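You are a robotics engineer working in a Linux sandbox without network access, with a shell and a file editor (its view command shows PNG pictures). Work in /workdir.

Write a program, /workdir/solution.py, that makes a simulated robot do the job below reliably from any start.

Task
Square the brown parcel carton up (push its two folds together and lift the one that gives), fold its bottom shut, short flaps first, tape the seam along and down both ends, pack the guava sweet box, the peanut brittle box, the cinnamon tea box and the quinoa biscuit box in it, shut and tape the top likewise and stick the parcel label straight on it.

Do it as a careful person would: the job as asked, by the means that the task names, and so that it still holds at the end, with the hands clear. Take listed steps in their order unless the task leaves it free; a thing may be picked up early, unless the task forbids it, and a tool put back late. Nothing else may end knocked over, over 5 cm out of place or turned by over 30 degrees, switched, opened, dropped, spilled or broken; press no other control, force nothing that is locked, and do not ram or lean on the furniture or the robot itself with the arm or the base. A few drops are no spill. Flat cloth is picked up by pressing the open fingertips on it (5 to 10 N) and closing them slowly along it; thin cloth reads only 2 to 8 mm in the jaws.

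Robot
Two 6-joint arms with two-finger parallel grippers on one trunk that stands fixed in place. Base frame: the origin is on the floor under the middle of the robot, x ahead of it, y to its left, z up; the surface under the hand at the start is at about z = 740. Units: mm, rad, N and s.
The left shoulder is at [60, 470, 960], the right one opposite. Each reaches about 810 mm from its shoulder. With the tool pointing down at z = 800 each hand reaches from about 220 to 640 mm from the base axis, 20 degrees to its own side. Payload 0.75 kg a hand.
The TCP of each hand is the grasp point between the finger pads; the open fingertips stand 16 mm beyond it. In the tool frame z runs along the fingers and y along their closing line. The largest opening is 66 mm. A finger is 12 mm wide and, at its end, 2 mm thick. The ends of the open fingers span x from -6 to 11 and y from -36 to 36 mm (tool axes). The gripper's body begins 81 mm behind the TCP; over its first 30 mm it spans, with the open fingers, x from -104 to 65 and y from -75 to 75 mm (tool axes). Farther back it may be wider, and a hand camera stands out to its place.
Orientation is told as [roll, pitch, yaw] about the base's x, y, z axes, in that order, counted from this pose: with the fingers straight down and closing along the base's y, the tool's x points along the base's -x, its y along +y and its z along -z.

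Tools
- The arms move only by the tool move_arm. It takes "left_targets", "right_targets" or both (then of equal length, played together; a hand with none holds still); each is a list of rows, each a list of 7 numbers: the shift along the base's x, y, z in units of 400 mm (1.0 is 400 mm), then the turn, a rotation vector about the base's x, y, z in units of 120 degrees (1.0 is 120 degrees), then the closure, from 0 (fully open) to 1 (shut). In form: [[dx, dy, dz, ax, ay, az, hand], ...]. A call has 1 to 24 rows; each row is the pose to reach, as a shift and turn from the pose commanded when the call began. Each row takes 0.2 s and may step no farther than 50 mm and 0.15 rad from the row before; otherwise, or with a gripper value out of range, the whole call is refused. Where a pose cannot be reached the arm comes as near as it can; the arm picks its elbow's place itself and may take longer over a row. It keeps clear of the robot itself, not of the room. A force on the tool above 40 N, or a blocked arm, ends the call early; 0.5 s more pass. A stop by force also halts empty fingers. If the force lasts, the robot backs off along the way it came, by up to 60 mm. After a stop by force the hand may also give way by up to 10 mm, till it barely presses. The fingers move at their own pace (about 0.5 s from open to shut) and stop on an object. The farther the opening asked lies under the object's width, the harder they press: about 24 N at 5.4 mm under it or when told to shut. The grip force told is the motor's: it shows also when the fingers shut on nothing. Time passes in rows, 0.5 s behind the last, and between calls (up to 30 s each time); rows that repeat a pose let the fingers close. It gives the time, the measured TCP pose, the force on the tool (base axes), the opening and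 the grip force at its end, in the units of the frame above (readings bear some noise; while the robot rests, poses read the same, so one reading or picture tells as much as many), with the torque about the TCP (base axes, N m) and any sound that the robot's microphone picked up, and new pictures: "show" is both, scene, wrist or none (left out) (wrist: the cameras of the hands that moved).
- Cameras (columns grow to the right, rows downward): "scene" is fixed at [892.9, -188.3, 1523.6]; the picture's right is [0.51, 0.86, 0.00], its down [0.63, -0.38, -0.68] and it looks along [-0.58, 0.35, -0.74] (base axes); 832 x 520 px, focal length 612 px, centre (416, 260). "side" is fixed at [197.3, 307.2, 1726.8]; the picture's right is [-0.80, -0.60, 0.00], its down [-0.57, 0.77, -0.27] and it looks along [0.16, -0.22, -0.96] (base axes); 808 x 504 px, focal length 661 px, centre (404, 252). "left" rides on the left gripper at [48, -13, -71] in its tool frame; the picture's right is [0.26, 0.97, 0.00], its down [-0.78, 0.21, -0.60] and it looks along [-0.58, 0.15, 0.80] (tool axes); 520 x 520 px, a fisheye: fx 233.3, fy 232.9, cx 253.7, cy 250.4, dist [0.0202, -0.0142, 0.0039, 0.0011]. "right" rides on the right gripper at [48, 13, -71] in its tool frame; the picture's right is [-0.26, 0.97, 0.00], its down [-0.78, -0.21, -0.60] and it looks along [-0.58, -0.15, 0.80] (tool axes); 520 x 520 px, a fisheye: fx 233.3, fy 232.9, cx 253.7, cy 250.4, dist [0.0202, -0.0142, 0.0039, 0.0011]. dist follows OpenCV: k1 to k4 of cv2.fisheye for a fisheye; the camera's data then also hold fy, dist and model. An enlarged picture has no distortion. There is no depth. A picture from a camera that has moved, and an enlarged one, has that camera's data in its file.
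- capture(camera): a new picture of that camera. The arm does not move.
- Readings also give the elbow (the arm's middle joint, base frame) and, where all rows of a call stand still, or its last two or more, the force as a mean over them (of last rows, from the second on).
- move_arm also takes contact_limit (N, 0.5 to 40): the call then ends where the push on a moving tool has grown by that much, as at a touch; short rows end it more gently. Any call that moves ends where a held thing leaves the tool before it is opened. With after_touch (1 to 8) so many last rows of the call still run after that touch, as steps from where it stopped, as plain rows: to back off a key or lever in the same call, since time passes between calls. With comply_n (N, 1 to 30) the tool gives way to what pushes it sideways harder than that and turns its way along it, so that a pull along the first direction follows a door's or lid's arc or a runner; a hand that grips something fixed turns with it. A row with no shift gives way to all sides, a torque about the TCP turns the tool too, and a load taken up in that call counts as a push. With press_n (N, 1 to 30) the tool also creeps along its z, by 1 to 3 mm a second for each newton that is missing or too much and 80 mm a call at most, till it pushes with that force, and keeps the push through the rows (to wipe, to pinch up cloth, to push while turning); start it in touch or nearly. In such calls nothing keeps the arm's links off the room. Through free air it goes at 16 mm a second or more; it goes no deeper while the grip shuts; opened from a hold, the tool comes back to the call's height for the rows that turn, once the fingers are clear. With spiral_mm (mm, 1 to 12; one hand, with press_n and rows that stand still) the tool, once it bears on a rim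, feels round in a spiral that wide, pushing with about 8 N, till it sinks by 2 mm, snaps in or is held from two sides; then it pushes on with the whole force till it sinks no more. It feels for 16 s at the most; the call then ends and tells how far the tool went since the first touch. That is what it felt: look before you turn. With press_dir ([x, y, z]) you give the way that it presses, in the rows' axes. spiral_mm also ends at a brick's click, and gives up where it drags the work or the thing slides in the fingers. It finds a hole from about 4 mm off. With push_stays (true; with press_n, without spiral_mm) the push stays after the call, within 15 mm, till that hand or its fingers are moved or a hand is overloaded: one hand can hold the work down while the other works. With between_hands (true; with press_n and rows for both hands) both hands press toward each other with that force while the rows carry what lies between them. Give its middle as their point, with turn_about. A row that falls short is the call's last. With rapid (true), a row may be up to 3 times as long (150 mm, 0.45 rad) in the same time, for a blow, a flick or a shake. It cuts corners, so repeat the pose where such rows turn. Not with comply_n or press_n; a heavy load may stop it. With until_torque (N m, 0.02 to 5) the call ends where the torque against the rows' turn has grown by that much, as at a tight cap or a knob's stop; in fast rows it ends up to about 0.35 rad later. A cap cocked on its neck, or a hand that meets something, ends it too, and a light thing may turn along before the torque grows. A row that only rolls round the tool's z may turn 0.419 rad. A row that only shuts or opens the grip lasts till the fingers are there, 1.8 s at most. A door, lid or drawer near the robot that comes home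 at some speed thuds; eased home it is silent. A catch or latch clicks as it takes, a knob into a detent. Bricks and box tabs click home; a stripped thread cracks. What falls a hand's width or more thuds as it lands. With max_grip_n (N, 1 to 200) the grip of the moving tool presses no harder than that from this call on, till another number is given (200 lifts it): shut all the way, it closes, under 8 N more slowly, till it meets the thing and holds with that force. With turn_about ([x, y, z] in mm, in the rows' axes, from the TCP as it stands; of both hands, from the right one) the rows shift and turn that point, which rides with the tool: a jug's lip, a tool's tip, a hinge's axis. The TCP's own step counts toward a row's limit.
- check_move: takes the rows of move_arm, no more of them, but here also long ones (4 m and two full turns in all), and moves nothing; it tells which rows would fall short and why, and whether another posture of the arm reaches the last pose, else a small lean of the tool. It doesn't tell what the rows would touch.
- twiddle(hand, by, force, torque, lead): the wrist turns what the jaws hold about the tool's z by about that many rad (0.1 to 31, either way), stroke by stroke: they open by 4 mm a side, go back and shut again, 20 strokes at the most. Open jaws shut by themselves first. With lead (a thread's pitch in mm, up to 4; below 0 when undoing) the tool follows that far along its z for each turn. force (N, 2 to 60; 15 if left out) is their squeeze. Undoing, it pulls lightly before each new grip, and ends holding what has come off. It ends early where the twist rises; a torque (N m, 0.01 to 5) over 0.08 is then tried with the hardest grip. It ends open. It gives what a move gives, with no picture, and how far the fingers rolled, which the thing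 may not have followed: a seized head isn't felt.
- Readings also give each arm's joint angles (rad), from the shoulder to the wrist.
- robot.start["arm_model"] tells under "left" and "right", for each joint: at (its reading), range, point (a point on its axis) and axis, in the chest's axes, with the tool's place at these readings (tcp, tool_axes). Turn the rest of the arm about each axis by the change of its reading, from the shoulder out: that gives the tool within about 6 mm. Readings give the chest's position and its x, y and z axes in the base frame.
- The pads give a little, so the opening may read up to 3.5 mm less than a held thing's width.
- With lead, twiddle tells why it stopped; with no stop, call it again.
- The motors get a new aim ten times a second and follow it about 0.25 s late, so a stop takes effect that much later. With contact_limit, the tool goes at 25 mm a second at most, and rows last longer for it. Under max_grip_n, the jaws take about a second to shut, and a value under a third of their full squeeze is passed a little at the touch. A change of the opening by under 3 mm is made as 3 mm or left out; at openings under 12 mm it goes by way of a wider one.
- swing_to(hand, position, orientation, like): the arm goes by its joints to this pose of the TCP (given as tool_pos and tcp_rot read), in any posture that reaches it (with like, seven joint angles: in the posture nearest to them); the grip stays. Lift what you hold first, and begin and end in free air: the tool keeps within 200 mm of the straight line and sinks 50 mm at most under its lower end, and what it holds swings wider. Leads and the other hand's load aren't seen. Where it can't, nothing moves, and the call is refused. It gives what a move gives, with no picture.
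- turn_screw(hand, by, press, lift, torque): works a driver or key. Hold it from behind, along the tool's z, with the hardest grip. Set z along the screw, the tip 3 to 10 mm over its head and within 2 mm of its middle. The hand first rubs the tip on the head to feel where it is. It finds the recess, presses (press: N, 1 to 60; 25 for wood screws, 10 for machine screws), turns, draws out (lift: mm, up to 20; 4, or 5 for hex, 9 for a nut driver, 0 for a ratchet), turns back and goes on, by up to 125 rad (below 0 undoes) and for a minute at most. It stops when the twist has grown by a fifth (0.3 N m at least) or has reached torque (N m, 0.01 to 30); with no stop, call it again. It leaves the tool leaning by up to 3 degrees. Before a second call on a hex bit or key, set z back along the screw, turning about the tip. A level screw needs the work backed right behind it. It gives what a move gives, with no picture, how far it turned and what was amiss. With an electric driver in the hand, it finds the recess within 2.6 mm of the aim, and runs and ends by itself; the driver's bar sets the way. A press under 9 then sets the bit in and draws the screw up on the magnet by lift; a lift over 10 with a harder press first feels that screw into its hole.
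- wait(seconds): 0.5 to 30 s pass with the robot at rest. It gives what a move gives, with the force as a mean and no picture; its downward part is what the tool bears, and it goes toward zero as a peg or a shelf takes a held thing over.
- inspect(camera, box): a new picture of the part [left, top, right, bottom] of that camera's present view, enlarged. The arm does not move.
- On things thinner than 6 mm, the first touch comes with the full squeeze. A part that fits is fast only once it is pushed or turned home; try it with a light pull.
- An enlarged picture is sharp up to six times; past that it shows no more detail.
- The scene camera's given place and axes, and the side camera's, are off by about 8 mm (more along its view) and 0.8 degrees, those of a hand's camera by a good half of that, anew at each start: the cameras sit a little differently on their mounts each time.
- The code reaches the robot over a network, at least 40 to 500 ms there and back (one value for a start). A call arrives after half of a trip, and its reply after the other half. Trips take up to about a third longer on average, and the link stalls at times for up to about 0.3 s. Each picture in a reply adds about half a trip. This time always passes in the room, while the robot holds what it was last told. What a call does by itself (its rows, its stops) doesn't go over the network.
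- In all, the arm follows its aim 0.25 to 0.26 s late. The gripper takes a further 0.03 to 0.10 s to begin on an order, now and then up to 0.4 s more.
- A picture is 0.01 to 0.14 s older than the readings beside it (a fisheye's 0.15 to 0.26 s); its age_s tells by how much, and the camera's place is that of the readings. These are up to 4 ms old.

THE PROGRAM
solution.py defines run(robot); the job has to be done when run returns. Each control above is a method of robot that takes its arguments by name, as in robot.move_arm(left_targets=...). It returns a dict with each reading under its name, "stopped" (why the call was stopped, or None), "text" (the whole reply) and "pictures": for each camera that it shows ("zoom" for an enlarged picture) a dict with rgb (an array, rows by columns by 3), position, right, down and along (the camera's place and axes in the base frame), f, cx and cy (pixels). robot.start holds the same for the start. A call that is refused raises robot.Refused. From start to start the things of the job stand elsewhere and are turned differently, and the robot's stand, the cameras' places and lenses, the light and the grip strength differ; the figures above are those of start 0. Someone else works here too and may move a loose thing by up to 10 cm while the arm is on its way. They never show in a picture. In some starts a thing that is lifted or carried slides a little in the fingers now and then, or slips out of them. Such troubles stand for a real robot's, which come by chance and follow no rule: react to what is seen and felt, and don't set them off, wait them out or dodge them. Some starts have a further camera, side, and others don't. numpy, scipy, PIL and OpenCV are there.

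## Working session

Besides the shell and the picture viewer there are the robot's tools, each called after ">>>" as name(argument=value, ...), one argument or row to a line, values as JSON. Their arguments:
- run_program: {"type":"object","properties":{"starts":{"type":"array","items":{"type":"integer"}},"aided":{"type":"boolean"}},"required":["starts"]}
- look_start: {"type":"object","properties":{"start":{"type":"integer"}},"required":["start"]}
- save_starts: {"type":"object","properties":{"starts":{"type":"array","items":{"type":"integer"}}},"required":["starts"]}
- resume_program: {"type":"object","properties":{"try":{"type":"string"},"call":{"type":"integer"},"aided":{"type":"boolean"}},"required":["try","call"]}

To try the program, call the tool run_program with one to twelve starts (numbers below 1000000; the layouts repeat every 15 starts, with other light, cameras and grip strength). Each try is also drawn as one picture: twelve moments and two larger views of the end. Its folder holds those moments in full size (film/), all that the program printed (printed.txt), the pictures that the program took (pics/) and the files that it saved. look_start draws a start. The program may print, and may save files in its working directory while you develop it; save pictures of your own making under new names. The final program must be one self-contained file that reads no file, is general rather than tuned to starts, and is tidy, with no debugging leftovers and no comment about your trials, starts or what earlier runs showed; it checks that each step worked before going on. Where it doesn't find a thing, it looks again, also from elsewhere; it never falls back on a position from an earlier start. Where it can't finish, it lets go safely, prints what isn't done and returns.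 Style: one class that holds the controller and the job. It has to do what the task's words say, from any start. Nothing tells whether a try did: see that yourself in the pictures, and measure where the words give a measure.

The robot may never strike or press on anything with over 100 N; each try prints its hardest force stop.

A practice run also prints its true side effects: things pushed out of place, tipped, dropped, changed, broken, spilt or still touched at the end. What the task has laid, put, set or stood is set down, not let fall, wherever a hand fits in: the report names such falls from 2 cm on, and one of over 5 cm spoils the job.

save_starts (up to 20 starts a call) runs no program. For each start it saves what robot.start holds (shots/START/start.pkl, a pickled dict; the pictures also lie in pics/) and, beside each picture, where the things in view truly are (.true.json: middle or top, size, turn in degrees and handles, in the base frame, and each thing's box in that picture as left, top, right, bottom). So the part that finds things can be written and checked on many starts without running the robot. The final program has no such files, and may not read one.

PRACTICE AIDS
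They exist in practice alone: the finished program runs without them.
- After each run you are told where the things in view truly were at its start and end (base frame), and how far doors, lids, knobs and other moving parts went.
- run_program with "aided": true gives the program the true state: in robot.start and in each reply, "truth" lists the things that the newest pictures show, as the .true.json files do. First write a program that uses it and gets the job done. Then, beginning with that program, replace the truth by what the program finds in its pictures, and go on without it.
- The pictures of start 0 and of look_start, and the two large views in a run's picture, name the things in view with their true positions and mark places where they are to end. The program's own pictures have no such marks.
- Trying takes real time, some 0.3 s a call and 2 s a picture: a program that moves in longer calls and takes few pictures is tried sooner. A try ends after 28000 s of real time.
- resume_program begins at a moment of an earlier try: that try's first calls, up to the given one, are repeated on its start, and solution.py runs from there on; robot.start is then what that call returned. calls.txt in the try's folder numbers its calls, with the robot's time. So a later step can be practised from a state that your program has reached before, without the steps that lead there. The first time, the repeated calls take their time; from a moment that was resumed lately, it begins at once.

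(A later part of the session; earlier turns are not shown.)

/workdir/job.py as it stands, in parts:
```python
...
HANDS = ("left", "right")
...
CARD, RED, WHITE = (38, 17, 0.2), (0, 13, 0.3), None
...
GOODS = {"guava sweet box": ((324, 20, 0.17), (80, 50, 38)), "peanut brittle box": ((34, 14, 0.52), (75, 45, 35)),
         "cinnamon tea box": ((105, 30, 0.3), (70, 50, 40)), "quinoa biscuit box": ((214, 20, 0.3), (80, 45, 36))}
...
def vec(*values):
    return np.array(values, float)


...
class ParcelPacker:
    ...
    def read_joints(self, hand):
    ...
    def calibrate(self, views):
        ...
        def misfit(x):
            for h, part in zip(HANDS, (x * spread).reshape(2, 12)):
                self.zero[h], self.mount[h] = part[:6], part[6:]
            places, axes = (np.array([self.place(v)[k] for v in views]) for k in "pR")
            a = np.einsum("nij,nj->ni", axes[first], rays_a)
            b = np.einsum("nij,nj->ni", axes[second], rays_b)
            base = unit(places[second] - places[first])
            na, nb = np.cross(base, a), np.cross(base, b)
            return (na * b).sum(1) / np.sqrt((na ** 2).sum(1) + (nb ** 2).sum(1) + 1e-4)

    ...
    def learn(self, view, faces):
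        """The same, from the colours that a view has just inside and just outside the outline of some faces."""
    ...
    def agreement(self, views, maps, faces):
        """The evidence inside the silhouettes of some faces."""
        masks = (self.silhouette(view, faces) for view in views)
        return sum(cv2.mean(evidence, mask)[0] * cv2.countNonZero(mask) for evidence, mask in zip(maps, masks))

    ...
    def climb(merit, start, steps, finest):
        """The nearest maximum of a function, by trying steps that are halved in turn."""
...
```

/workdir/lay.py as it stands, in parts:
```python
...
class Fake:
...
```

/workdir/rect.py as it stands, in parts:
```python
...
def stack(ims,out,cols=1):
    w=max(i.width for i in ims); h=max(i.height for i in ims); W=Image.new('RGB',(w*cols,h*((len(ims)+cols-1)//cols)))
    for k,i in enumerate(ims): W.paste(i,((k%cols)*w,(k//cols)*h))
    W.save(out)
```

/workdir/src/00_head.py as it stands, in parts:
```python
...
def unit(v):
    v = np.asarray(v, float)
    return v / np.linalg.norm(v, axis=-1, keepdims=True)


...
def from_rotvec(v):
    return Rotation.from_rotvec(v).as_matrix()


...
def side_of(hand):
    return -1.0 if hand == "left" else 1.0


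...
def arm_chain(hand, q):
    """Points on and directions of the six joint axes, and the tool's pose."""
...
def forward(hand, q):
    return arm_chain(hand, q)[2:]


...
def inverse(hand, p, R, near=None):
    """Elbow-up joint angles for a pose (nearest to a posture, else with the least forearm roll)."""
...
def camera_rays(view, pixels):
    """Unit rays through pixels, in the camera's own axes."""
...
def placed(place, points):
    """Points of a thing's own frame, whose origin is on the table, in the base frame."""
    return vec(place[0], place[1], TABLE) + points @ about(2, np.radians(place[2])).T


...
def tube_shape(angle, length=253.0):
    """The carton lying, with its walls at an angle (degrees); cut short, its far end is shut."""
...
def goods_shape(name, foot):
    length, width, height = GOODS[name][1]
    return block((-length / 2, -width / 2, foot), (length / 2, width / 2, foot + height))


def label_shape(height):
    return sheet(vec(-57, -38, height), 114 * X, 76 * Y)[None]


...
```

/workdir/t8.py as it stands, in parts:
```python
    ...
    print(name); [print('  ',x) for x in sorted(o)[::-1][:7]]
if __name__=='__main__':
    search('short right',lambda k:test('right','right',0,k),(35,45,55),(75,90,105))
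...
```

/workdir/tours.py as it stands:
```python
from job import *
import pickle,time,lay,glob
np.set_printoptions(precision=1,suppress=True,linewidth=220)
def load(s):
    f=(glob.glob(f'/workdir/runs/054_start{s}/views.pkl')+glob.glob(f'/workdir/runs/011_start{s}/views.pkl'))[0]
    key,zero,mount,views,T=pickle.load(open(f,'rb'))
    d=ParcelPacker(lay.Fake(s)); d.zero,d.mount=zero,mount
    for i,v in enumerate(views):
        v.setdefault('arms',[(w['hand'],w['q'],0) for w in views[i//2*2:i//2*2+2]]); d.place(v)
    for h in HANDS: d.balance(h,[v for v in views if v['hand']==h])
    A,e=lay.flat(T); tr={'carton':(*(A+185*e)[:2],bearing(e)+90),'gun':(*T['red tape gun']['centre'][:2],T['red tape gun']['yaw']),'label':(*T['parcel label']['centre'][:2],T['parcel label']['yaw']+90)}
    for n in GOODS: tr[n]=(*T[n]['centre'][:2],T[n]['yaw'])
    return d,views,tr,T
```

```bash
cd /workdir && cat > t11.py <<'E'
from tours import *
from multiprocessing import Pool
def one(s):
    cv2.setNumThreads(1)
    d,views,tr,T=load(s); o=f"{s:2d} {d.tint['left']*100} {d.tint['right']*100} "
    for h,n,sh,c in (('left','carton',tube_shape(2),CARD),('right','quinoa biscuit box',goods_shape('quinoa biscuit box',9),GOODS['quinoa biscuit box'][0]),('right','label',label_shape(75),WHITE)):
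        vs=[v for v in views if v['hand']==h]; x=np.r_[tr[n],0]
        for _ in range(2):
            maps=[d.learn(v,placed(x,sh)+x[3]*Z) for v in vs]
            x=d.climb(lambda p:d.agreement(vs,maps,placed(p,sh)+p[3]*Z),x,vec(4,4,2,4),.25)[1]
        o+=f"| {x-np.r_[tr[n],0]}"
    return o+f" {np.degrees(d.zero['left'][:3])}{np.degrees(d.zero['right'][:3])}"
for o in Pool(2).map(one,range(15)): print(o)
E
OMP_NUM_THREADS=1 python3 t11.py
```

```text
 0 [100.3 101.7  98. ] [100.3 102.4  97.3] | [-4.   3.5  0.1  0.2]| [-1.5  0.8  0.2  0.8]| [-2.5  1.8  1.1  1. ] [-0.2 -0.1  0.4][ 1.3  0.3 -0.3]
 1 [100.5 101.   98.5] [100.1 101.9  98. ] | [-2.  -3.5  0.  -2. ]| [-5.  -2.   0.2 -1. ]| [-4.5 -3.8  0.1 -1. ] [-0.2  0.4  0.1][0.7 0.3 0.1]
 2 [100.6  98.5 100.9] [ 94.3  99.5 106.2] | [ 0.8 -3.5  0.4 -0.8]| [-1.8 -3.   0.  -2.2]| [-0.2 -3.  -0.5 -2.8] [-0.6  0.4  0. ][0.4 0.  0.7]
 3 [ 99.8 100.  100.3] [ 98.6 102.3  99.1] | [11.5  0.5 -0.1  3. ]| [ 5.8 -2.5 -0.5  2.2]| [ 9.8 -0.2  0.4  2. ] [ 0.9 -0.  -0.1][-0.4 -0.2 -0.1]
 4 [ 90.9 100.5 108.7] [ 93.5  99.7 106.8] | [-1.2 -4.  -0.2  2. ]| [-4.5  0.  -1.2  0.5]| [-2.2  1.  -1.5  0. ] [ 0.5 -0.1  0.2][-0.8 -0.   0.1]
 5 [125.8 102.   72.1] [ 99.2 100.1 100.7] | [-6.5 -0.2  0.2  3.5]| [-6.8  4.   0.5  1.2]| [-7.8  3.   1.2  4. ] [-0.8 -0.7  0.4][-0.9 -0.2 -0.1]
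 6 [101.   99.8  99.2] [ 97.1 101.  101.9] | [5.2 4.  0.5 0.5]| [ 2.  -1.5  0.4 -0.5]| [2.8 0.  0.4 0.2] [ 1.1  0.5 -0.6][ 0.5  0.2 -0. ]
 7 [ 98.6 100.6 100.9] [ 98.3 101.6 100.1] | [10.   0.8  0.5  0.2]| [5.5 0.  0.2 0. ]| [6.  0.  0.5 0. ] [-0.2  0.1  0.1][-0.2  0.5 -0.7]
 8 [100.6 102.6  96.8] [104.2 103.5  92.3] | [ 2.2 -1.2  0.4  2.5]| [2.  0.8 0.4 0. ]| [2.8 1.8 0.1 0.2] [-0.7 -0.1 -0.1][-0.1 -0.2  0.2]
 9 [118.2 104.2  77.6] [ 96.9 101.2 101.9] | [ 2.2  3.5  0.6 -0.5]| [ 5.5  4.  -0.1 -2. ]| [4.  5.8 1.4 0. ] [-0.   0.   0.4][0.5 0.1 0.2]
10 [ 99.5 101.   99.5] [100.3 100.5  99.1] | [-3.8  0.5  0.   1.5]| [-3.  -0.5 -0.2  0. ]| [-3.   0.   0.2  0. ] [-1.1 -0.1  0.2][0.8 0.1 0.1]
11 [105.9 100.   94.2] [104.2 100.5  95.4] | [-0.5 -0.5  0.2  3. ]| [-2.8  1.   0.1  2.8]| [-3.2  0.   0.6  3.5] [ 0.2 -0.3  0.1][-0.3 -0.2 -0.3]
12 [100.1  99.7 100.2] [ 97.6 101.  101.4] | [-0.2  0.5 -0.2 -1.5]| [-6.   1.5 -0.4 -1.5]| [-7.8  0.2  0.9  0. ] [0.5 0.  0.5][-0.6  0.2  0.2]
13 [100.5 100.2  99.3] [ 94.4 101.4 104.2] | [-1.8 -4.2 -0.5 -1. ]| [ 8.  -1.8 -0.5 -2.5]| [ 7.  -3.   0.5 -3. ] [-0.6  0.3  0.1][1.1 0.7 0. ]
14 [ 99.  102.5  98.5] [102.3 101.5  96.2] | [ 1.5 -2.   0.   0. ]| [ 1.5  1.5  0.2 -1.8]| [-1.  -0.5  0.1 -0.2] [-0.4 -0.1  0.3][-0.9  0.1  0.1]
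```

```bash
cd /workdir && cat > t12.py <<'E'
from tours import *
from multiprocessing import Pool
def matches(s):
    cv2.setNumThreads(1)
    d,views,tr,T=load(s)
    sift, found = cv2.SIFT_create(1800, contrastThreshold=0.02), []
    for view in views:
        grey = cv2.resize(cv2.cvtColor(view["rgb"], cv2.COLOR_RGB2GRAY), None, fx=2, fy=2,interpolation=cv2.INTER_CUBIC)
        keys, marks = sift.detectAndCompute(grey, None)
        pixels = (np.array([k.pt for k in keys]) - 0.75) / 2
        found.append((pixels, camera_rays(view, pixels), np.sqrt(marks / marks.sum(1, keepdims=True))))
    M=[]
    for i, (pixels, rays, marks) in enumerate(found):
        for j, (pixels_j, rays_j, marks_j) in enumerate(found[:i]):
            likeness = marks @ marks_j.T
            best = likeness.argmax(1)
            gaps = np.sqrt(np.maximum(2 - 2 * np.partition(likeness, -2, axis=1)[:, -2:], 1e-6))
            good = np.flatnonzero((gaps[:, 1] < 0.75 * gaps[:, 0]) & (likeness.argmax(0)[best] == np.arange(len(best))) & (np.linalg.norm(pixels - pixels_j[best], axis=1) > 4))
            M.append(np.c_[[i]*len(good),[j]*len(good),rays[good],rays_j[best[good]]])
    M=np.vstack(M)
    return dict(M=M,views=[{k:v[k] for k in('hand','q','on_tool')} for v in views],zero=d.zero,mount=d.mount,tr=tr)
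pickle.dump(Pool(2).map(matches,range(15)),open('matches.pkl','wb'))
E
OMP_NUM_THREADS=1 python3 t12.py; cat > t13.py <<'E'
from tours import *
D=pickle.load(open('matches.pkl','rb'))
def torque(h,q):
    pts,ax,p,R=arm_chain(h,q); ms=[(1,(pts[1]+pts[2])/2,.8),(2,pts[2]*.6+pts[3]*.4,.7),(5,p+R@vec(-10,0,-125),.75)]
    return np.array([sum(ax[j]@np.cross(c-pts[j],-9.81*m*Z) for k,c,m in ms if k>=j) for j in range(6)])/1000
for S in D:
    for v in S['views']: v['tq']=torque(v['hand'],v['q'])
def cams(S,x,g):
    P=[];A=[]
    for v in S['views']:
        part=x.reshape(2,12)[HANDS.index(v['hand'])]
        p,R=forward(v['hand'],v['q']+part[:6]+g[:6]*v['tq']+g[6:12]*np.tanh(v['tq']/.03))
        P.append(p+R@(v['on_tool'][0]+part[6:9])); A.append(R@from_rotvec(part[9:])@v['on_tool'][1])
    return np.array(P),np.array(A)
def mis(S,x,g):
    P,A=cams(S,x,g); M=S['M']; i,j=M[:,0].astype(int),M[:,1].astype(int)
    a=np.einsum('nij,nj->ni',A[i],M[:,2:5]); b=np.einsum('nij,nj->ni',A[j],M[:,5:8]); base=unit(P[j]-P[i]); na,nb=np.cross(base,a),np.cross(base,b)
    return (na*b).sum(1)/np.sqrt((na**2).sum(1)+(nb**2).sum(1)+1e-4)
spread=np.tile(np.r_[np.radians([.4,.4,.4,2,2,2]),3,3,3,np.radians([.4,.4,.4])],2); gs=np.r_[.003,.003,.003,.02,.02,.02,[.01]*6]
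if __name__=='__main__':
  for s,S in enumerate(D):
    x=np.r_[S['zero']['left'],S['mount']['left'],S['zero']['right'],S['mount']['right']]/spread; y=np.r_[x,np.zeros(12)]
    f=lambda y:mis(S,y[:24]*spread,y[24:]*gs); r0=f(y); M=S['M']; cross=(M[:,0]-M[:,1])%2==1
    for scale in (.004,.003,.002,.002,.002,.002):
        r=f(y); J=np.stack([(f(y+1e-3*e)-r)/1e-3 for e in np.eye(36)],1); w=.3/(1+(r/scale)**2)**2/scale**2; H=J.T@(J*w[:,None])+np.eye(36)
        y=y-np.linalg.solve(H,J.T@(w*r)+y)
    r=f(y); print(s,'cross',(cross&(abs(r)<.003)).sum(),'med %.2f %.2f'%(1e3*np.median(abs(r0[abs(r0)<.01])),1e3*np.median(abs(r[abs(r)<.01]))),(y[24:]*gs*1000)[[1,2,3,4,5,9,10,11]],'sd',(np.sqrt(np.diag(np.linalg.inv(H)))[24:]*gs*1000)[[1,2,3,4,5,9,10,11]] if s<2 else '')
E
OMP_NUM_THREADS=1 python3 t13.py
```

```text
0 cross 260 med 0.78 0.76 [-0.1  0.7 -0.4 -0.1 -0.  -0.1 -0.   0.4] sd [ 0.2  1.1  2.6  2.3 19.9  0.3  0.3  1. ]
1 cross 500 med 0.76 0.73 [ 0.   1.  -2.6 -0.5  0.6  0.2 -0.3  0.6] sd [ 0.2  1.2  2.1  2.6 19.9  0.3  0.3  1. ]
2 cross 495 med 0.83 0.77 [ 0.3  0.1 -2.4  1.  -0.7  0.2 -0.7  0.2] sd 
3 cross 502 med 0.95 0.91 [ 0.1  1.3 -0.1  4.1  0.4 -0.  -0.3  0.9] sd 
4 cross 548 med 0.86 0.84 [ 0.2 -0.1 -4.5 -3.3  0.1  0.   0.2  2. ] sd 
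5 cross 544 med 0.91 0.82 [  0.1   0.1 -10.   -6.2   1.1   0.1  -0.4   1.3] sd 
6 cross 678 med 1.01 0.99 [ 0.4 -1.1  0.4  1.3  2.  -0.4  0.2  2.3] sd 
7 cross 380 med 0.77 0.74 [ 0.1 -0.3 -3.3 -5.8  0.4 -0.2  0.  -0.9] sd 
8 cross 637 med 0.71 0.70 [-0.  -0.2 -0.4 -0.6 -0.3 -0.  -0.1  1. ] sd 
9 cross 486 med 0.73 0.67 [-0.2  0.4 -3.1 -5.4  0.6  0.1  0.1  1.3] sd 
10 cross 715 med 0.75 0.72 [-0.1  0.1 -4.3 -2.2  0.5  0.2 -0.3  0. ] sd 
11 cross 476 med 0.90 0.77 [-0.1 -1.8 -4.6 -4.9 -0.   0.2 -0.2  0.9] sd 
12 cross 358 med 0.84 0.78 [ 0.  -0.2 -4.3 -3.3  0.   0.2 -0.1 -0.4] sd 
13 cross 201 med 0.97 0.90 [ 0.2  1.3  8.  -0.4 -0.4 -0.4 -0.   1.5] sd 
14 cross 621 med 0.79 0.71 [-0.1 -1.  -4.4 -4.5  1.1  0.4 -0.   0.6] sd 
```

```bash
cd /workdir && cat > t14.py <<'E'
from t13 import *
obs=np.array([[-4,3.5,.2,-1.5,.8,.8],[-2,-3.5,-2,-5,-2,-1],[.8,-3.5,-.8,-1.8,-3,-2.2],[11.5,.5,3,5.8,-2.5,2.2],[-1.2,-4,2,-4.5,0,.5],[-6.5,-.2,3.5,-6.8,4,1.2],[5.2,4,.5,2,-1.5,-.5],[10,.8,.2,5.5,0,0],[2.2,-1.2,2.5,2,.8,0],[2.2,3.5,-.5,5.5,4,-2],[-3.8,.5,1.5,-3,-.5,0],[-.5,-.5,3,-2.8,1,2.8],[-.2,.5,-1.5,-6,1.5,-1.5],[-1.8,-4.2,-1,8,-1.8,-2.5],[1.5,-2,0,1.5,1.5,-1.8]])
qL=inverse('left',vec(420,260,850),DOWN); qR=inverse('right',vec(400,-150,850),DOWN)
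def tool(x):
    x=x*spread; return np.r_[forward('left',qL+x[:6])[0],forward('right',qR+x[12:18])[0]]
g=np.zeros(12)
def solve(S,x,extra=None,scales=(.004,.003,.002,.002,.002,.002),k=.3):
    f=lambda y:mis(S,y*spread,g)
    for scale in scales:
        r=f(x); J=np.stack([(f(x+1e-3*e)-r)/1e-3 for e in np.eye(24)],1); w=k/(1+(r/scale)**2)**2/scale**2; H=J.T@(J*w[:,None])+np.eye(24)
        x=x-np.linalg.solve(H,J.T@(w*r)+x)
    return x,H
if __name__=='__main__':
  for s,S in enumerate(D):
    x0=np.r_[S['zero']['left'],S['mount']['left'],S['zero']['right'],S['mount']['right']]/spread
    x,H=solve(S,x0,scales=[.002]*8,k=2); G=np.stack([(tool(x+1e-3*e)-tool(x))/1e-3 for e in np.eye(24)],1)
    print(s,'obs',obs[s],'new',obs[s]+tool(x)-tool(x0),'sd',np.sqrt(np.diag(G@np.linalg.inv(H)@G.T)),'raw',obs[s]+tool(0*x)-tool(x0),'mount',(x*spread)[[6,7,8,18,19,20]])
E
OMP_NUM_THREADS=1 python3 t14.py
```

```text
0 obs [-4.   3.5  0.2 -1.5  0.8  0.8] new [-3.6  5.8  0.7 -3.   2.9  1.6] sd [0.2 0.3 0.2 0.2 0.2 0.2] raw [-0.1 -3.8  1.1 -1.   0.4  1.9] mount [ 1.8  0.5 -2.  -2.4  0.9 -1.6]
1 obs [-2.  -3.5 -2.  -5.  -2.  -1. ] new [-1.8 -3.2 -2.2 -4.9 -1.6 -1.4] sd [0.2 0.3 0.2 0.2 0.2 0.2] raw [ 0.7  0.3  1.  -2.5  3.7  1.9] mount [-2.5  2.7  3.2 -0.8  3.1 -0.8]
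2 obs [ 0.8 -3.5 -0.8 -1.8 -3.  -2.2] new [ 0.9 -3.5 -0.8 -1.8 -3.4 -2.2] sd [0.2 0.2 0.2 0.2 0.2 0.2] raw [ 0.7  1.   1.8 -2.5  1.3  1.2] mount [-7.2 -1.8  4.4  7.5  1.8 -6.7]
3 obs [11.5  0.5  3.   5.8 -2.5  2.2] new [11.1 -0.5  2.8  6.3 -3.1  2.1] sd [0.2 0.3 0.2 0.2 0.2 0.2] raw [ 2.1  5.2  1.8  1.3 -2.6  0.1] mount [-0.3 -3.4 -3.4 -0.1 -1.   3.4]
4 obs [-1.2 -4.   2.  -4.5  0.   0.5] new [-1.4 -4.4  1.9 -4.5 -0.5  0.4] sd [0.2 0.2 0.2 0.2 0.2 0.2] raw [ 0.6 -2.   1.8  0.6  6.9  0.7] mount [-1.3 -0.9  6.6  1.4 -2.  -0.2]
5 obs [-6.5 -0.2  3.5 -6.8  4.   1.2] new [-6.8  0.5  3.8 -6.4  3.9  1.5] sd [0.2 0.2 0.2 0.2 0.2 0.2] raw [ 0.5 -2.3 -0.1 -1.   5.  -1.1] mount [-2.7  0.9  8.  -8.9 -4.   7.6]
6 obs [ 5.2  4.   0.5  2.  -1.5 -0.5] new [ 5.7  2.3 -0.4  2.4 -2.1 -1.4] sd [0.2 0.3 0.2 0.2 0.2 0.2] raw [-1.4  3.5  1.5 -1.1 -1.8  1.3] mount [ 0.7  4.   1.4 -3.4 -6.3  1.1]
7 obs [10.   0.8  0.2  5.5  0.   0. ] new [ 9.5 -0.3  0.1  6.7 -0.8 -0.4] sd [0.2 0.3 0.2 0.2 0.2 0.2] raw [ 1.   6.4  0.7  1.6 -3.   0.7] mount [ 5.7 -1.2 -4.6  1.  -1.6 10.2]
8 obs [ 2.2 -1.2  2.5  2.   0.8  0. ] new [ 2.3 -1.   2.6  2.1  0.7  0.2] sd [0.2 0.2 0.2 0.2 0.2 0.2] raw [ 2.7  0.6  1.3  1.2 -0.4 -0.3] mount [ 2.2  0.8 -2.1  9.   1.  -9.3]
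9 obs [ 2.2  3.5 -0.5  5.5  4.  -2. ] new [ 2.   4.  -0.4  5.3  4.2 -1.9] sd [0.2 0.2 0.2 0.2 0.2 0.2] raw [ 0.6 -1.7  1.2  3.  -5.7 -0.5] mount [-2.9 -1.3  2.4  1.1 -4.8  1. ]
10 obs [-3.8  0.5  1.5 -3.  -0.5  0. ] new [-3.8  1.5  1.9 -3.3  0.1  0.2] sd [0.2 0.2 0.2 0.2 0.2 0.2] raw [ 1.5 -1.6  1.7 -0.8  1.2  1.2] mount [-0.5  0.4 -0.1 -5.8  2.2  1.1]
11 obs [-0.5 -0.5  3.  -2.8  1.   2.8] new [-1.  -0.7  3.2 -2.4  0.9  3. ] sd [0.2 0.2 0.2 0.2 0.2 0.2] raw [ 0.5  0.3  1.   1.1  4.3 -0. ] mount [ 1.   2.2  1.5  0.6 -5.3  3.7]
12 obs [-0.2  0.5 -1.5 -6.   1.5 -1.5] new [-1.3 -0.5 -1.6 -5.1  0.4 -1.6] sd [0.3 0.3 0.2 0.2 0.2 0.3] raw [-0.6 -0.6  0.8 -0.9  6.5  0.6] mount [ 3.9  0.4 -3.9 -2.8 -3.3  4.3]
13 obs [-1.8 -4.2 -1.   8.  -1.8 -2.5] new [ 1.5  0.  -0.4  6.3  0.8 -1. ] sd [0.3 0.4 0.2 0.2 0.2 0.3] raw [ 1.7  1.   1.4 -0.5 -7.   2.6] mount [  0.7   1.4 -12.2  -1.3   2.9  -7.4]
14 obs [ 1.5 -2.   0.   1.5  1.5 -1.8] new [ 1.5 -1.9  0.   1.6  1.3 -1.9] sd [0.2 0.2 0.2 0.2 0.2 0.2] raw [ 0.6  1.1  0.4  2.1  2.1 -0.5] mount [-2.4 -1.1  3.5 -4.3  1.5 -1.2]
```

```bash
cd /workdir && cat > t15.py <<'E'
from t14 import *
import sys
def poses(S,x,e,mode,qs=None):
    out=[]
    for h,q in qs:
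        i=HANDS.index(h); part=x.reshape(2,12)[i]; ee=e.reshape(2,6)[i]
        p,R=forward(h,q+part[:6])
        if mode=='base': p=p+ee[:3]*8
        if mode=='split': p=forward(h,q+part[:6]*vec(1,1,1,0,0,0)+ee*np.radians([.3,.3,.3,2,2,2]))[0]
        if mode=='tcp': p=forward(h,q+part[:6]*vec(1,1,1,0,0,0))[0]
        if mode=='scale': p0=forward(h,q)[0]; p=p0+(p-p0)*(1+ee[0])
        out.append((p,R,part))
    return out
def mis2(S,x,e,mode):
    ps=poses(S,x,e,mode,[(v['hand'],v['q']) for v in S['views']])
    P=np.array([p+R@(v['on_tool'][0]+part[6:9]) for (p,R,part),v in zip(ps,S['views'])]); A=np.array([R@from_rotvec(part[9:])@v['on_tool'][1] for (p,R,part),v in zip(ps,S['views'])])
    M=S['M']; i,j=M[:,0].astype(int),M[:,1].astype(int)
    a=np.einsum('nij,nj->ni',A[i],M[:,2:5]); b=np.einsum('nij,nj->ni',A[j],M[:,5:8]); base=unit(P[j]-P[i]); na,nb=np.cross(base,a),np.cross(base,b)
    return (na*b).sum(1)/np.sqrt((na**2).sum(1)+(nb**2).sum(1)+1e-4)
def one(s):
    S=D[s]; x0=np.r_[S['zero']['left'],S['mount']['left'],S['zero']['right'],S['mount']['right']]/spread; o=f'{s:2d}'
    for mode in ('none','base','tcp','split'):
        y=np.r_[x0,np.zeros(12)]; f=lambda y:mis2(S,y[:24]*spread,y[24:],mode)
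        for scale in (.02,.01,.007,.005,.004,.003,.002,.002,.002,.002,.002,.002):
            r=f(y); J=np.stack([(f(y+1e-3*e)-r)/1e-3 for e in np.eye(36)],1); w=1/(1+(r/scale)**2)**2/scale**2; H=J.T@(J*w[:,None])+np.eye(36)
            y=y-np.linalg.solve(H,J.T@(w*r)+y)
        r=f(y); t=np.r_[[p for p,R,_ in poses(S,y[:24]*spread,y[24:],mode,[('left',qL),('right',qR)])]].ravel()
        o+=f' |{mode} {(1/(1+(r/.002)**2)).sum():.0f} {np.round(obs[s]+t-tool(x0)).astype(int)}'
    return o
from multiprocessing import Pool
if __name__=='__main__':
  for o in Pool(2).map(one,range(15)): print(o)
E
OMP_NUM_THREADS=1 python3 t15.py
```

```text
 0 |none 1776 [-4  5  1 -3  3  1] |base 1785 [-1 -3  3 -3 -1 -1] |tcp 1457 [-5 -2  1 -7  5  0] |split 1788 [-2  3  3 -1  2  2]
 1 |none 2250 [-2 -3 -2 -5 -2 -1] |base 2262 [ 0 -5 -1 -5 -5 -3] |tcp 1880 [ 5  2 -5 -5  4 -3] |split 2268 [ 0 -5 -1 -3 -2 -1]
 2 |none 2097 [ 1 -3 -1 -2 -3 -2] |base 2101 [ 3 -5 -1 -3 -7 -3] |tcp 1599 [ 6  2 -4 -5 -5 -2] |split 2121 [ 2 -3 -2 -1 -5 -3]
 3 |none 2036 [11  0  3  6 -3  2] |base 2040 [8 2 4 9 2 1] |tcp 1605 [-3  6  6  0  1  0] |split 2060 [ 9 -1  3  5 -2  2]
 4 |none 2010 [-1 -4  2 -5  0  0] |base 2016 [-4  2  1 -3  1  0] |tcp 1877 [-2 -1  3  3  4  0] |split 2029 [-1 -4  2 -5  1  0]
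 5 |none 2213 [-7  0  4 -6  4  1] |base 2223 [-6  3  3 -7  1  1] |tcp 1643 [ 9  2 -1  9 -1  3] |split 2225 [-6  0  3 -5  4  1]
 6 |none 2092 [ 6  3  0  2 -2 -1] |base 2095 [ 3  3  0  4  2 -1] |tcp 1550 [-9 -5  4 -3  4 -1] |split 2138 [ 4  3  1  1 -1 -1]
 7 |none 1846 [ 9  0  0  7 -1  0] |base 1847 [ 9  0  1  7  1 -1] |tcp 1612 [3 6 2 4 2 0] |split 1859 [ 9 -1  0  6 -1  0]
 8 |none 2211 [ 2 -1  3  2  1  0] |base 2213 [ 3 -2  2  1 -1  0] |tcp 1935 [12 -1  1  6 -5  1] |split 2224 [ 3 -1  2  2  0 -1]
 9 |none 1855 [ 2  4  0  5  4 -2] |base 1856 [ 4  2 -1  4  3 -2] |tcp 1439 [-4  1  2 -1  1 -3] |split 1876 [ 4  3  1  7  4 -1]
10 |none 2007 [-4  1  2 -3  0  0] |base 2013 [ 0 -4  3 -5 -5 -1] |tcp 1548 [ 7  0 -3 -1 -1  0] |split 2011 [-2 -1  2 -2 -1  0]
11 |none 1725 [-1 -1  3 -2  1  3] |base 1726 [-1  2  2 -2  1  3] |tcp 1676 [0 0 2 3 4 3] |split 1751 [-1  0  2 -2  2  3]
12 |none 1622 [-1 -1 -2 -5  0 -2] |base 1623 [-5  3 -1 -2  4 -2] |tcp 1397 [-7  0  1 -3  4 -1] |split 1633 [-2 -1 -2 -5  1 -2]
13 |none 1334 [ 2  2 -1  6  1 -1] |base 1333 [ 9 -7  1  2 -6 -2] |tcp 881 [ 6  4 -4 -1 -6  1] |split 1335 [5 2 0 6 0 0]
14 |none 2056 [ 2 -2  0  2  1 -2] |base 2061 [ 1  1 -1  2  1 -2] |tcp 1663 [ 5  4 -3  7 -1 -2] |split 2068 [ 1 -2  0  2  1 -2]
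```

```bash
cd /workdir && cat > t16.py <<'E'
from t14 import *
def poses(S,x,e,qs,nom):
    out=[]; sh={}
    for i,h in enumerate(HANDS):
        sh[h]=forward(h,nom[h])[0]-forward(h,nom[h]+x.reshape(2,12)[i][:6])[0]+e.reshape(2,3)[i]*1.0
    for h,q in qs:
        part=x.reshape(2,12)[HANDS.index(h)]; p,R=forward(h,q+part[:6]); out.append((p+sh[h],R,part))
    return out
def mis2(S,x,e,nom):
    ps=poses(S,x,e,[(v['hand'],v['q']) for v in S['views']],nom)
    P=np.array([p+R@(v['on_tool'][0]+part[6:9]) for (p,R,part),v in zip(ps,S['views'])]); A=np.array([R@from_rotvec(part[9:])@v['on_tool'][1] for (p,R,part),v in zip(ps,S['views'])])
    M=S['M']; i,j=M[:,0].astype(int),M[:,1].astype(int)
    a=np.einsum('nij,nj->ni',A[i],M[:,2:5]); b=np.einsum('nij,nj->ni',A[j],M[:,5:8]); base=unit(P[j]-P[i]); na,nb=np.cross(base,a),np.cross(base,b)
    return (na*b).sum(1)/np.sqrt((na**2).sum(1)+(nb**2).sum(1)+1e-4)
def one(s):
    S=D[s]; x0=np.r_[S['zero']['left'],S['mount']['left'],S['zero']['right'],S['mount']['right']]/spread; o=f'{s:2d}'; d=ParcelPacker(lay.Fake(s)); E=[]
    for nom in ({h:d.read_joints(h) for h in HANDS},{h:inverse(h,vec(420,-300*side_of(h),850),DOWN) for h in HANDS}):
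        y=np.r_[x0,np.zeros(6)]; f=lambda y:mis2(S,y[:24]*spread,y[24:],nom)
        for scale in (.02,.01,.007,.005,.004,.003,.002,.002,.002,.002,.002,.002):
            r=f(y); J=np.stack([(f(y+1e-3*e)-r)/1e-3 for e in np.eye(30)],1); w=.3/(1+(r/scale)**2)**2/scale**2; H=J.T@(J*w[:,None])+np.eye(30)
            y=y-np.linalg.solve(H,J.T@(w*r)+y)
        r=f(y); t=np.r_[[p for p,R,_ in poses(S,y[:24]*spread,y[24:],[('left',qL),('right',qR)],nom)]].ravel(); E.append(obs[s]+t-tool(x0))
        o+=f' | {(1/(1+(r/.002)**2)).sum():.0f} {E[-1]} e{y[24:]}'
    return o,E
from multiprocessing import Pool
if __name__=='__main__':
  R=Pool(2).map(one,range(15))
  for o,E in R: print(o)
  E=np.array([E for o,E in R]); print(E.mean(0),E.std(0),obs.std(0))
E
OMP_NUM_THREADS=1 python3 t16.py
```

```text
 0 | 1780 [ 0.6 -2.5  2.  -2.4  0.8  1. ] e[ 0.4  0.   0.6 -0.4 -0.  -0.6] | 1777 [ 0.7 -3.3  2.  -0.7  1.1  0.9] e[ 0.3  0.   0.9 -0.3 -0.  -0.9]
 1 | 2252 [-0.4  2.6  0.8 -0.7  0.6  0.5] e[ 0.5 -0.1  0.6 -0.5  0.1 -0.6] | 2253 [ 0.7  0.5  1.4 -1.1  2.9  1. ] e[ 0.4  0.1  0.6 -0.4 -0.1 -0.6]
 2 | 2089 [-0.3  2.7  1.6 -6.4 -1.3  1.1] e[ 0.  -0.3  0.6 -0.   0.3 -0.6] | 2093 [ 0.9  1.3  1.9 -1.4  1.1  0.7] e[ 0.6  0.3  0.2 -0.6 -0.3 -0.2]
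 3 | 2033 [ 1.7  5.8  1.9  2.4 -1.6 -0. ] e[ 0.1 -0.2  0.2 -0.1  0.2 -0.2] | 2037 [ 1.8  4.2  2.   0.4 -1.7  0.2] e[-0.2 -0.1  0.2  0.2  0.1 -0.2]
 4 | 1986 [-0.3 -1.3  2.  -1.8  7.7  0.7] e[-0.5  0.8 -0.1  0.5 -0.8  0.1] | 2005 [ 0.6 -1.5  1.8  1.6  3.7  0.7] e[-0.2  0.5 -0.   0.2 -0.5  0. ]
 5 | 2188 [ 1.8 -0.2  1.1 -1.5  6.3 -1.6] e[-0.9  0.7  0.1  0.9 -0.7 -0.1] | 2203 [ 0.5 -1.   0.3 -0.6  2.4 -1.1] e[-0.2  0.5  0.2  0.2 -0.5 -0.2]
 6 | 2081 [-2.2  0.2  0.9 -1.1  2.5  0.6] e[ 0.   0.1  0.2 -0.  -0.1 -0.2] | 2086 [-1.2  2.5  1.6 -1.7 -0.4  0.8] e[-0.1 -0.4  0.1  0.1  0.4 -0.1]
 7 | 1832 [ 2.3  8.5  1.3  3.1 -3.1 -0.1] e[ 0.3 -0.2  0.4 -0.3  0.2 -0.4] | 1838 [ 0.7  5.5  1.  -0.1 -1.9  0.1] e[ 0.1 -0.1  0.3 -0.1  0.1 -0.3]
 8 | 2208 [ 4.5  0.7  1.3  1.2 -0.8 -0.4] e[-0.1 -0.3  0.2  0.1  0.3 -0.2] | 2210 [ 2.6  0.6  1.5  1.2  0.1 -0.4] e[ 0.1 -0.2  0.1 -0.1  0.2 -0.1]
 9 | 1840 [-0.4 -2.3  1.4  4.3 -6.3 -0.2] e[ 0.8 -0.6  0.  -0.8  0.6 -0. ] | 1852 [ 0.9 -1.9  0.8  0.8 -3.4 -0.4] e[-0.  -0.2 -0.3  0.   0.2  0.3]
10 | 1993 [ 3.2  0.7  2.4  2.  -0.2  0.5] e[ 0.5  0.   0.5 -0.5 -0.  -0.5] | 1990 [ 2.1 -0.7  2.3  0.1  0.8  0.5] e[ 0.6  0.3  0.6 -0.6 -0.3 -0.6]
11 | 1709 [ 0.8  0.8  0.9  0.5  6.5 -0.1] e[-0.2  0.6 -0.3  0.2 -0.6  0.3] | 1722 [0.6 0.6 0.9 1.2 2.3 0.5] e[-0.   0.3 -0.2  0.  -0.3  0.2]
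12 | 1621 [-3.1  0.   1.3 -1.3  6.9  0.4] e[-0.2  0.1  0.2  0.2 -0.1 -0.2] | 1621 [-0.5 -0.7  0.9  0.1  4.3  0.1] e[-0.3  0.   0.2  0.3 -0.  -0.2]
13 | 1317 [ 5.5 -0.   2.5 -2.5 -6.   1.5] e[ 0.2 -0.4  1.1 -0.2  0.4 -1.1] | 1306 [ 1.8  0.9  2.5 -1.  -3.2  0.9] e[ 0.6 -0.4  1.2 -0.6  0.4 -1.2]
14 | 2060 [ 1.2  2.5  0.5  2.4  1.7 -0.3] e[-0.1 -0.1 -0.   0.1  0.1  0. ] | 2060 [ 0.5  1.   0.3  1.8  1.2 -0.6] e[-0.   0.1 -0.1  0.  -0.1  0.1]
[[ 1.   1.2  1.5 -0.1  0.9  0.2]
 [ 0.8  0.5  1.4  0.   0.6  0.3]] [[2.2 2.8 0.6 2.7 4.3 0.7]
 [0.9 2.2 0.7 1.1 2.3 0.6]] [4.8 2.6 1.7 4.6 2.1 1.5]
```

```bash
cd /workdir && cat > t17.py <<'E'
from t16 import *
NOMS=[(420,300,850),(420,150,850),(420,470,850),(330,300,850),(500,300,850),(420,300,760),(420,300,1000),(400,0,850)]
def one(s):
    S=D[s]; x0=np.r_[S['zero']['left'],S['mount']['left'],S['zero']['right'],S['mount']['right']]/spread; E=[]
    for n in NOMS:
        nom={h:inverse(h,vec(n[0],-n[1]*side_of(h),n[2]),DOWN) for h in HANDS}
        y=np.r_[x0,np.zeros(6)]; f=lambda y:mis2(S,y[:24]*spread,y[24:],nom)
        for scale in (.02,.01,.005,.003,.002,.002,.002,.002):
            r=f(y); J=np.stack([(f(y+1e-3*e)-r)/1e-3 for e in np.eye(30)],1); w=.3/(1+(r/scale)**2)**2/scale**2; H=J.T@(J*w[:,None])+np.eye(30)
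            y=y-np.linalg.solve(H,J.T@(w*r)+y)
        r=f(y); t=np.r_[[p for p,R,_ in poses(S,y[:24]*spread,y[24:],[('left',qL),('right',qR)],nom)]].ravel(); E.append(np.r_[obs[s]+t-tool(x0),(1/(1+(r/.002)**2)).sum(),y@y])
    return E
E=np.array(Pool(2).map(one,range(15)))
for i,n in enumerate(NOMS): print(n,E[:,i].mean(0),E[:,i,:6].std(0))
E
OMP_NUM_THREADS=1 python3 t17.py
```

```text
(420, 300, 850) [   0.8    0.5    1.4    0.     0.6    0.3 1933.8   22.6] [0.9 2.2 0.7 1.1 2.3 0.6]
(420, 150, 850) [   1.1    0.6    1.5   -0.1    0.7    0.4 1931.7   22.3] [1.8 3.4 0.9 1.6 3.6 0.8]
(420, 470, 850) [   0.6    0.3    1.3    0.1    0.5    0.2 1935.8   23.3] [1.  1.1 0.6 0.8 0.5 0.6]
(330, 300, 850) [   1.     0.6    1.3    0.     0.6    0.2 1933.4   22.4] [1.1 2.8 0.6 1.3 2.8 0.6]
(500, 300, 850) [   0.7    0.5    1.5    0.1    0.6    0.4 1934.5   22.7] [0.8 1.8 0.8 1.  1.9 0.8]
(420, 300, 760) [   0.9    0.2    1.3    0.3    0.5    0.3 1931.3   23. ] [0.8 2.6 0.7 0.8 2.8 0.7]
(420, 300, 1000) [   0.7    0.9    1.4   -0.2    0.7    0.3 1935.2   22.1] [1.5 2.4 0.6 1.7 2.2 0.7]
(400, 0, 850) [   1.3    0.6    1.7   -0.3    0.7    0.5 1926.9   22.4] [2.8 4.1 1.2 2.5 4.6 1.1]
```

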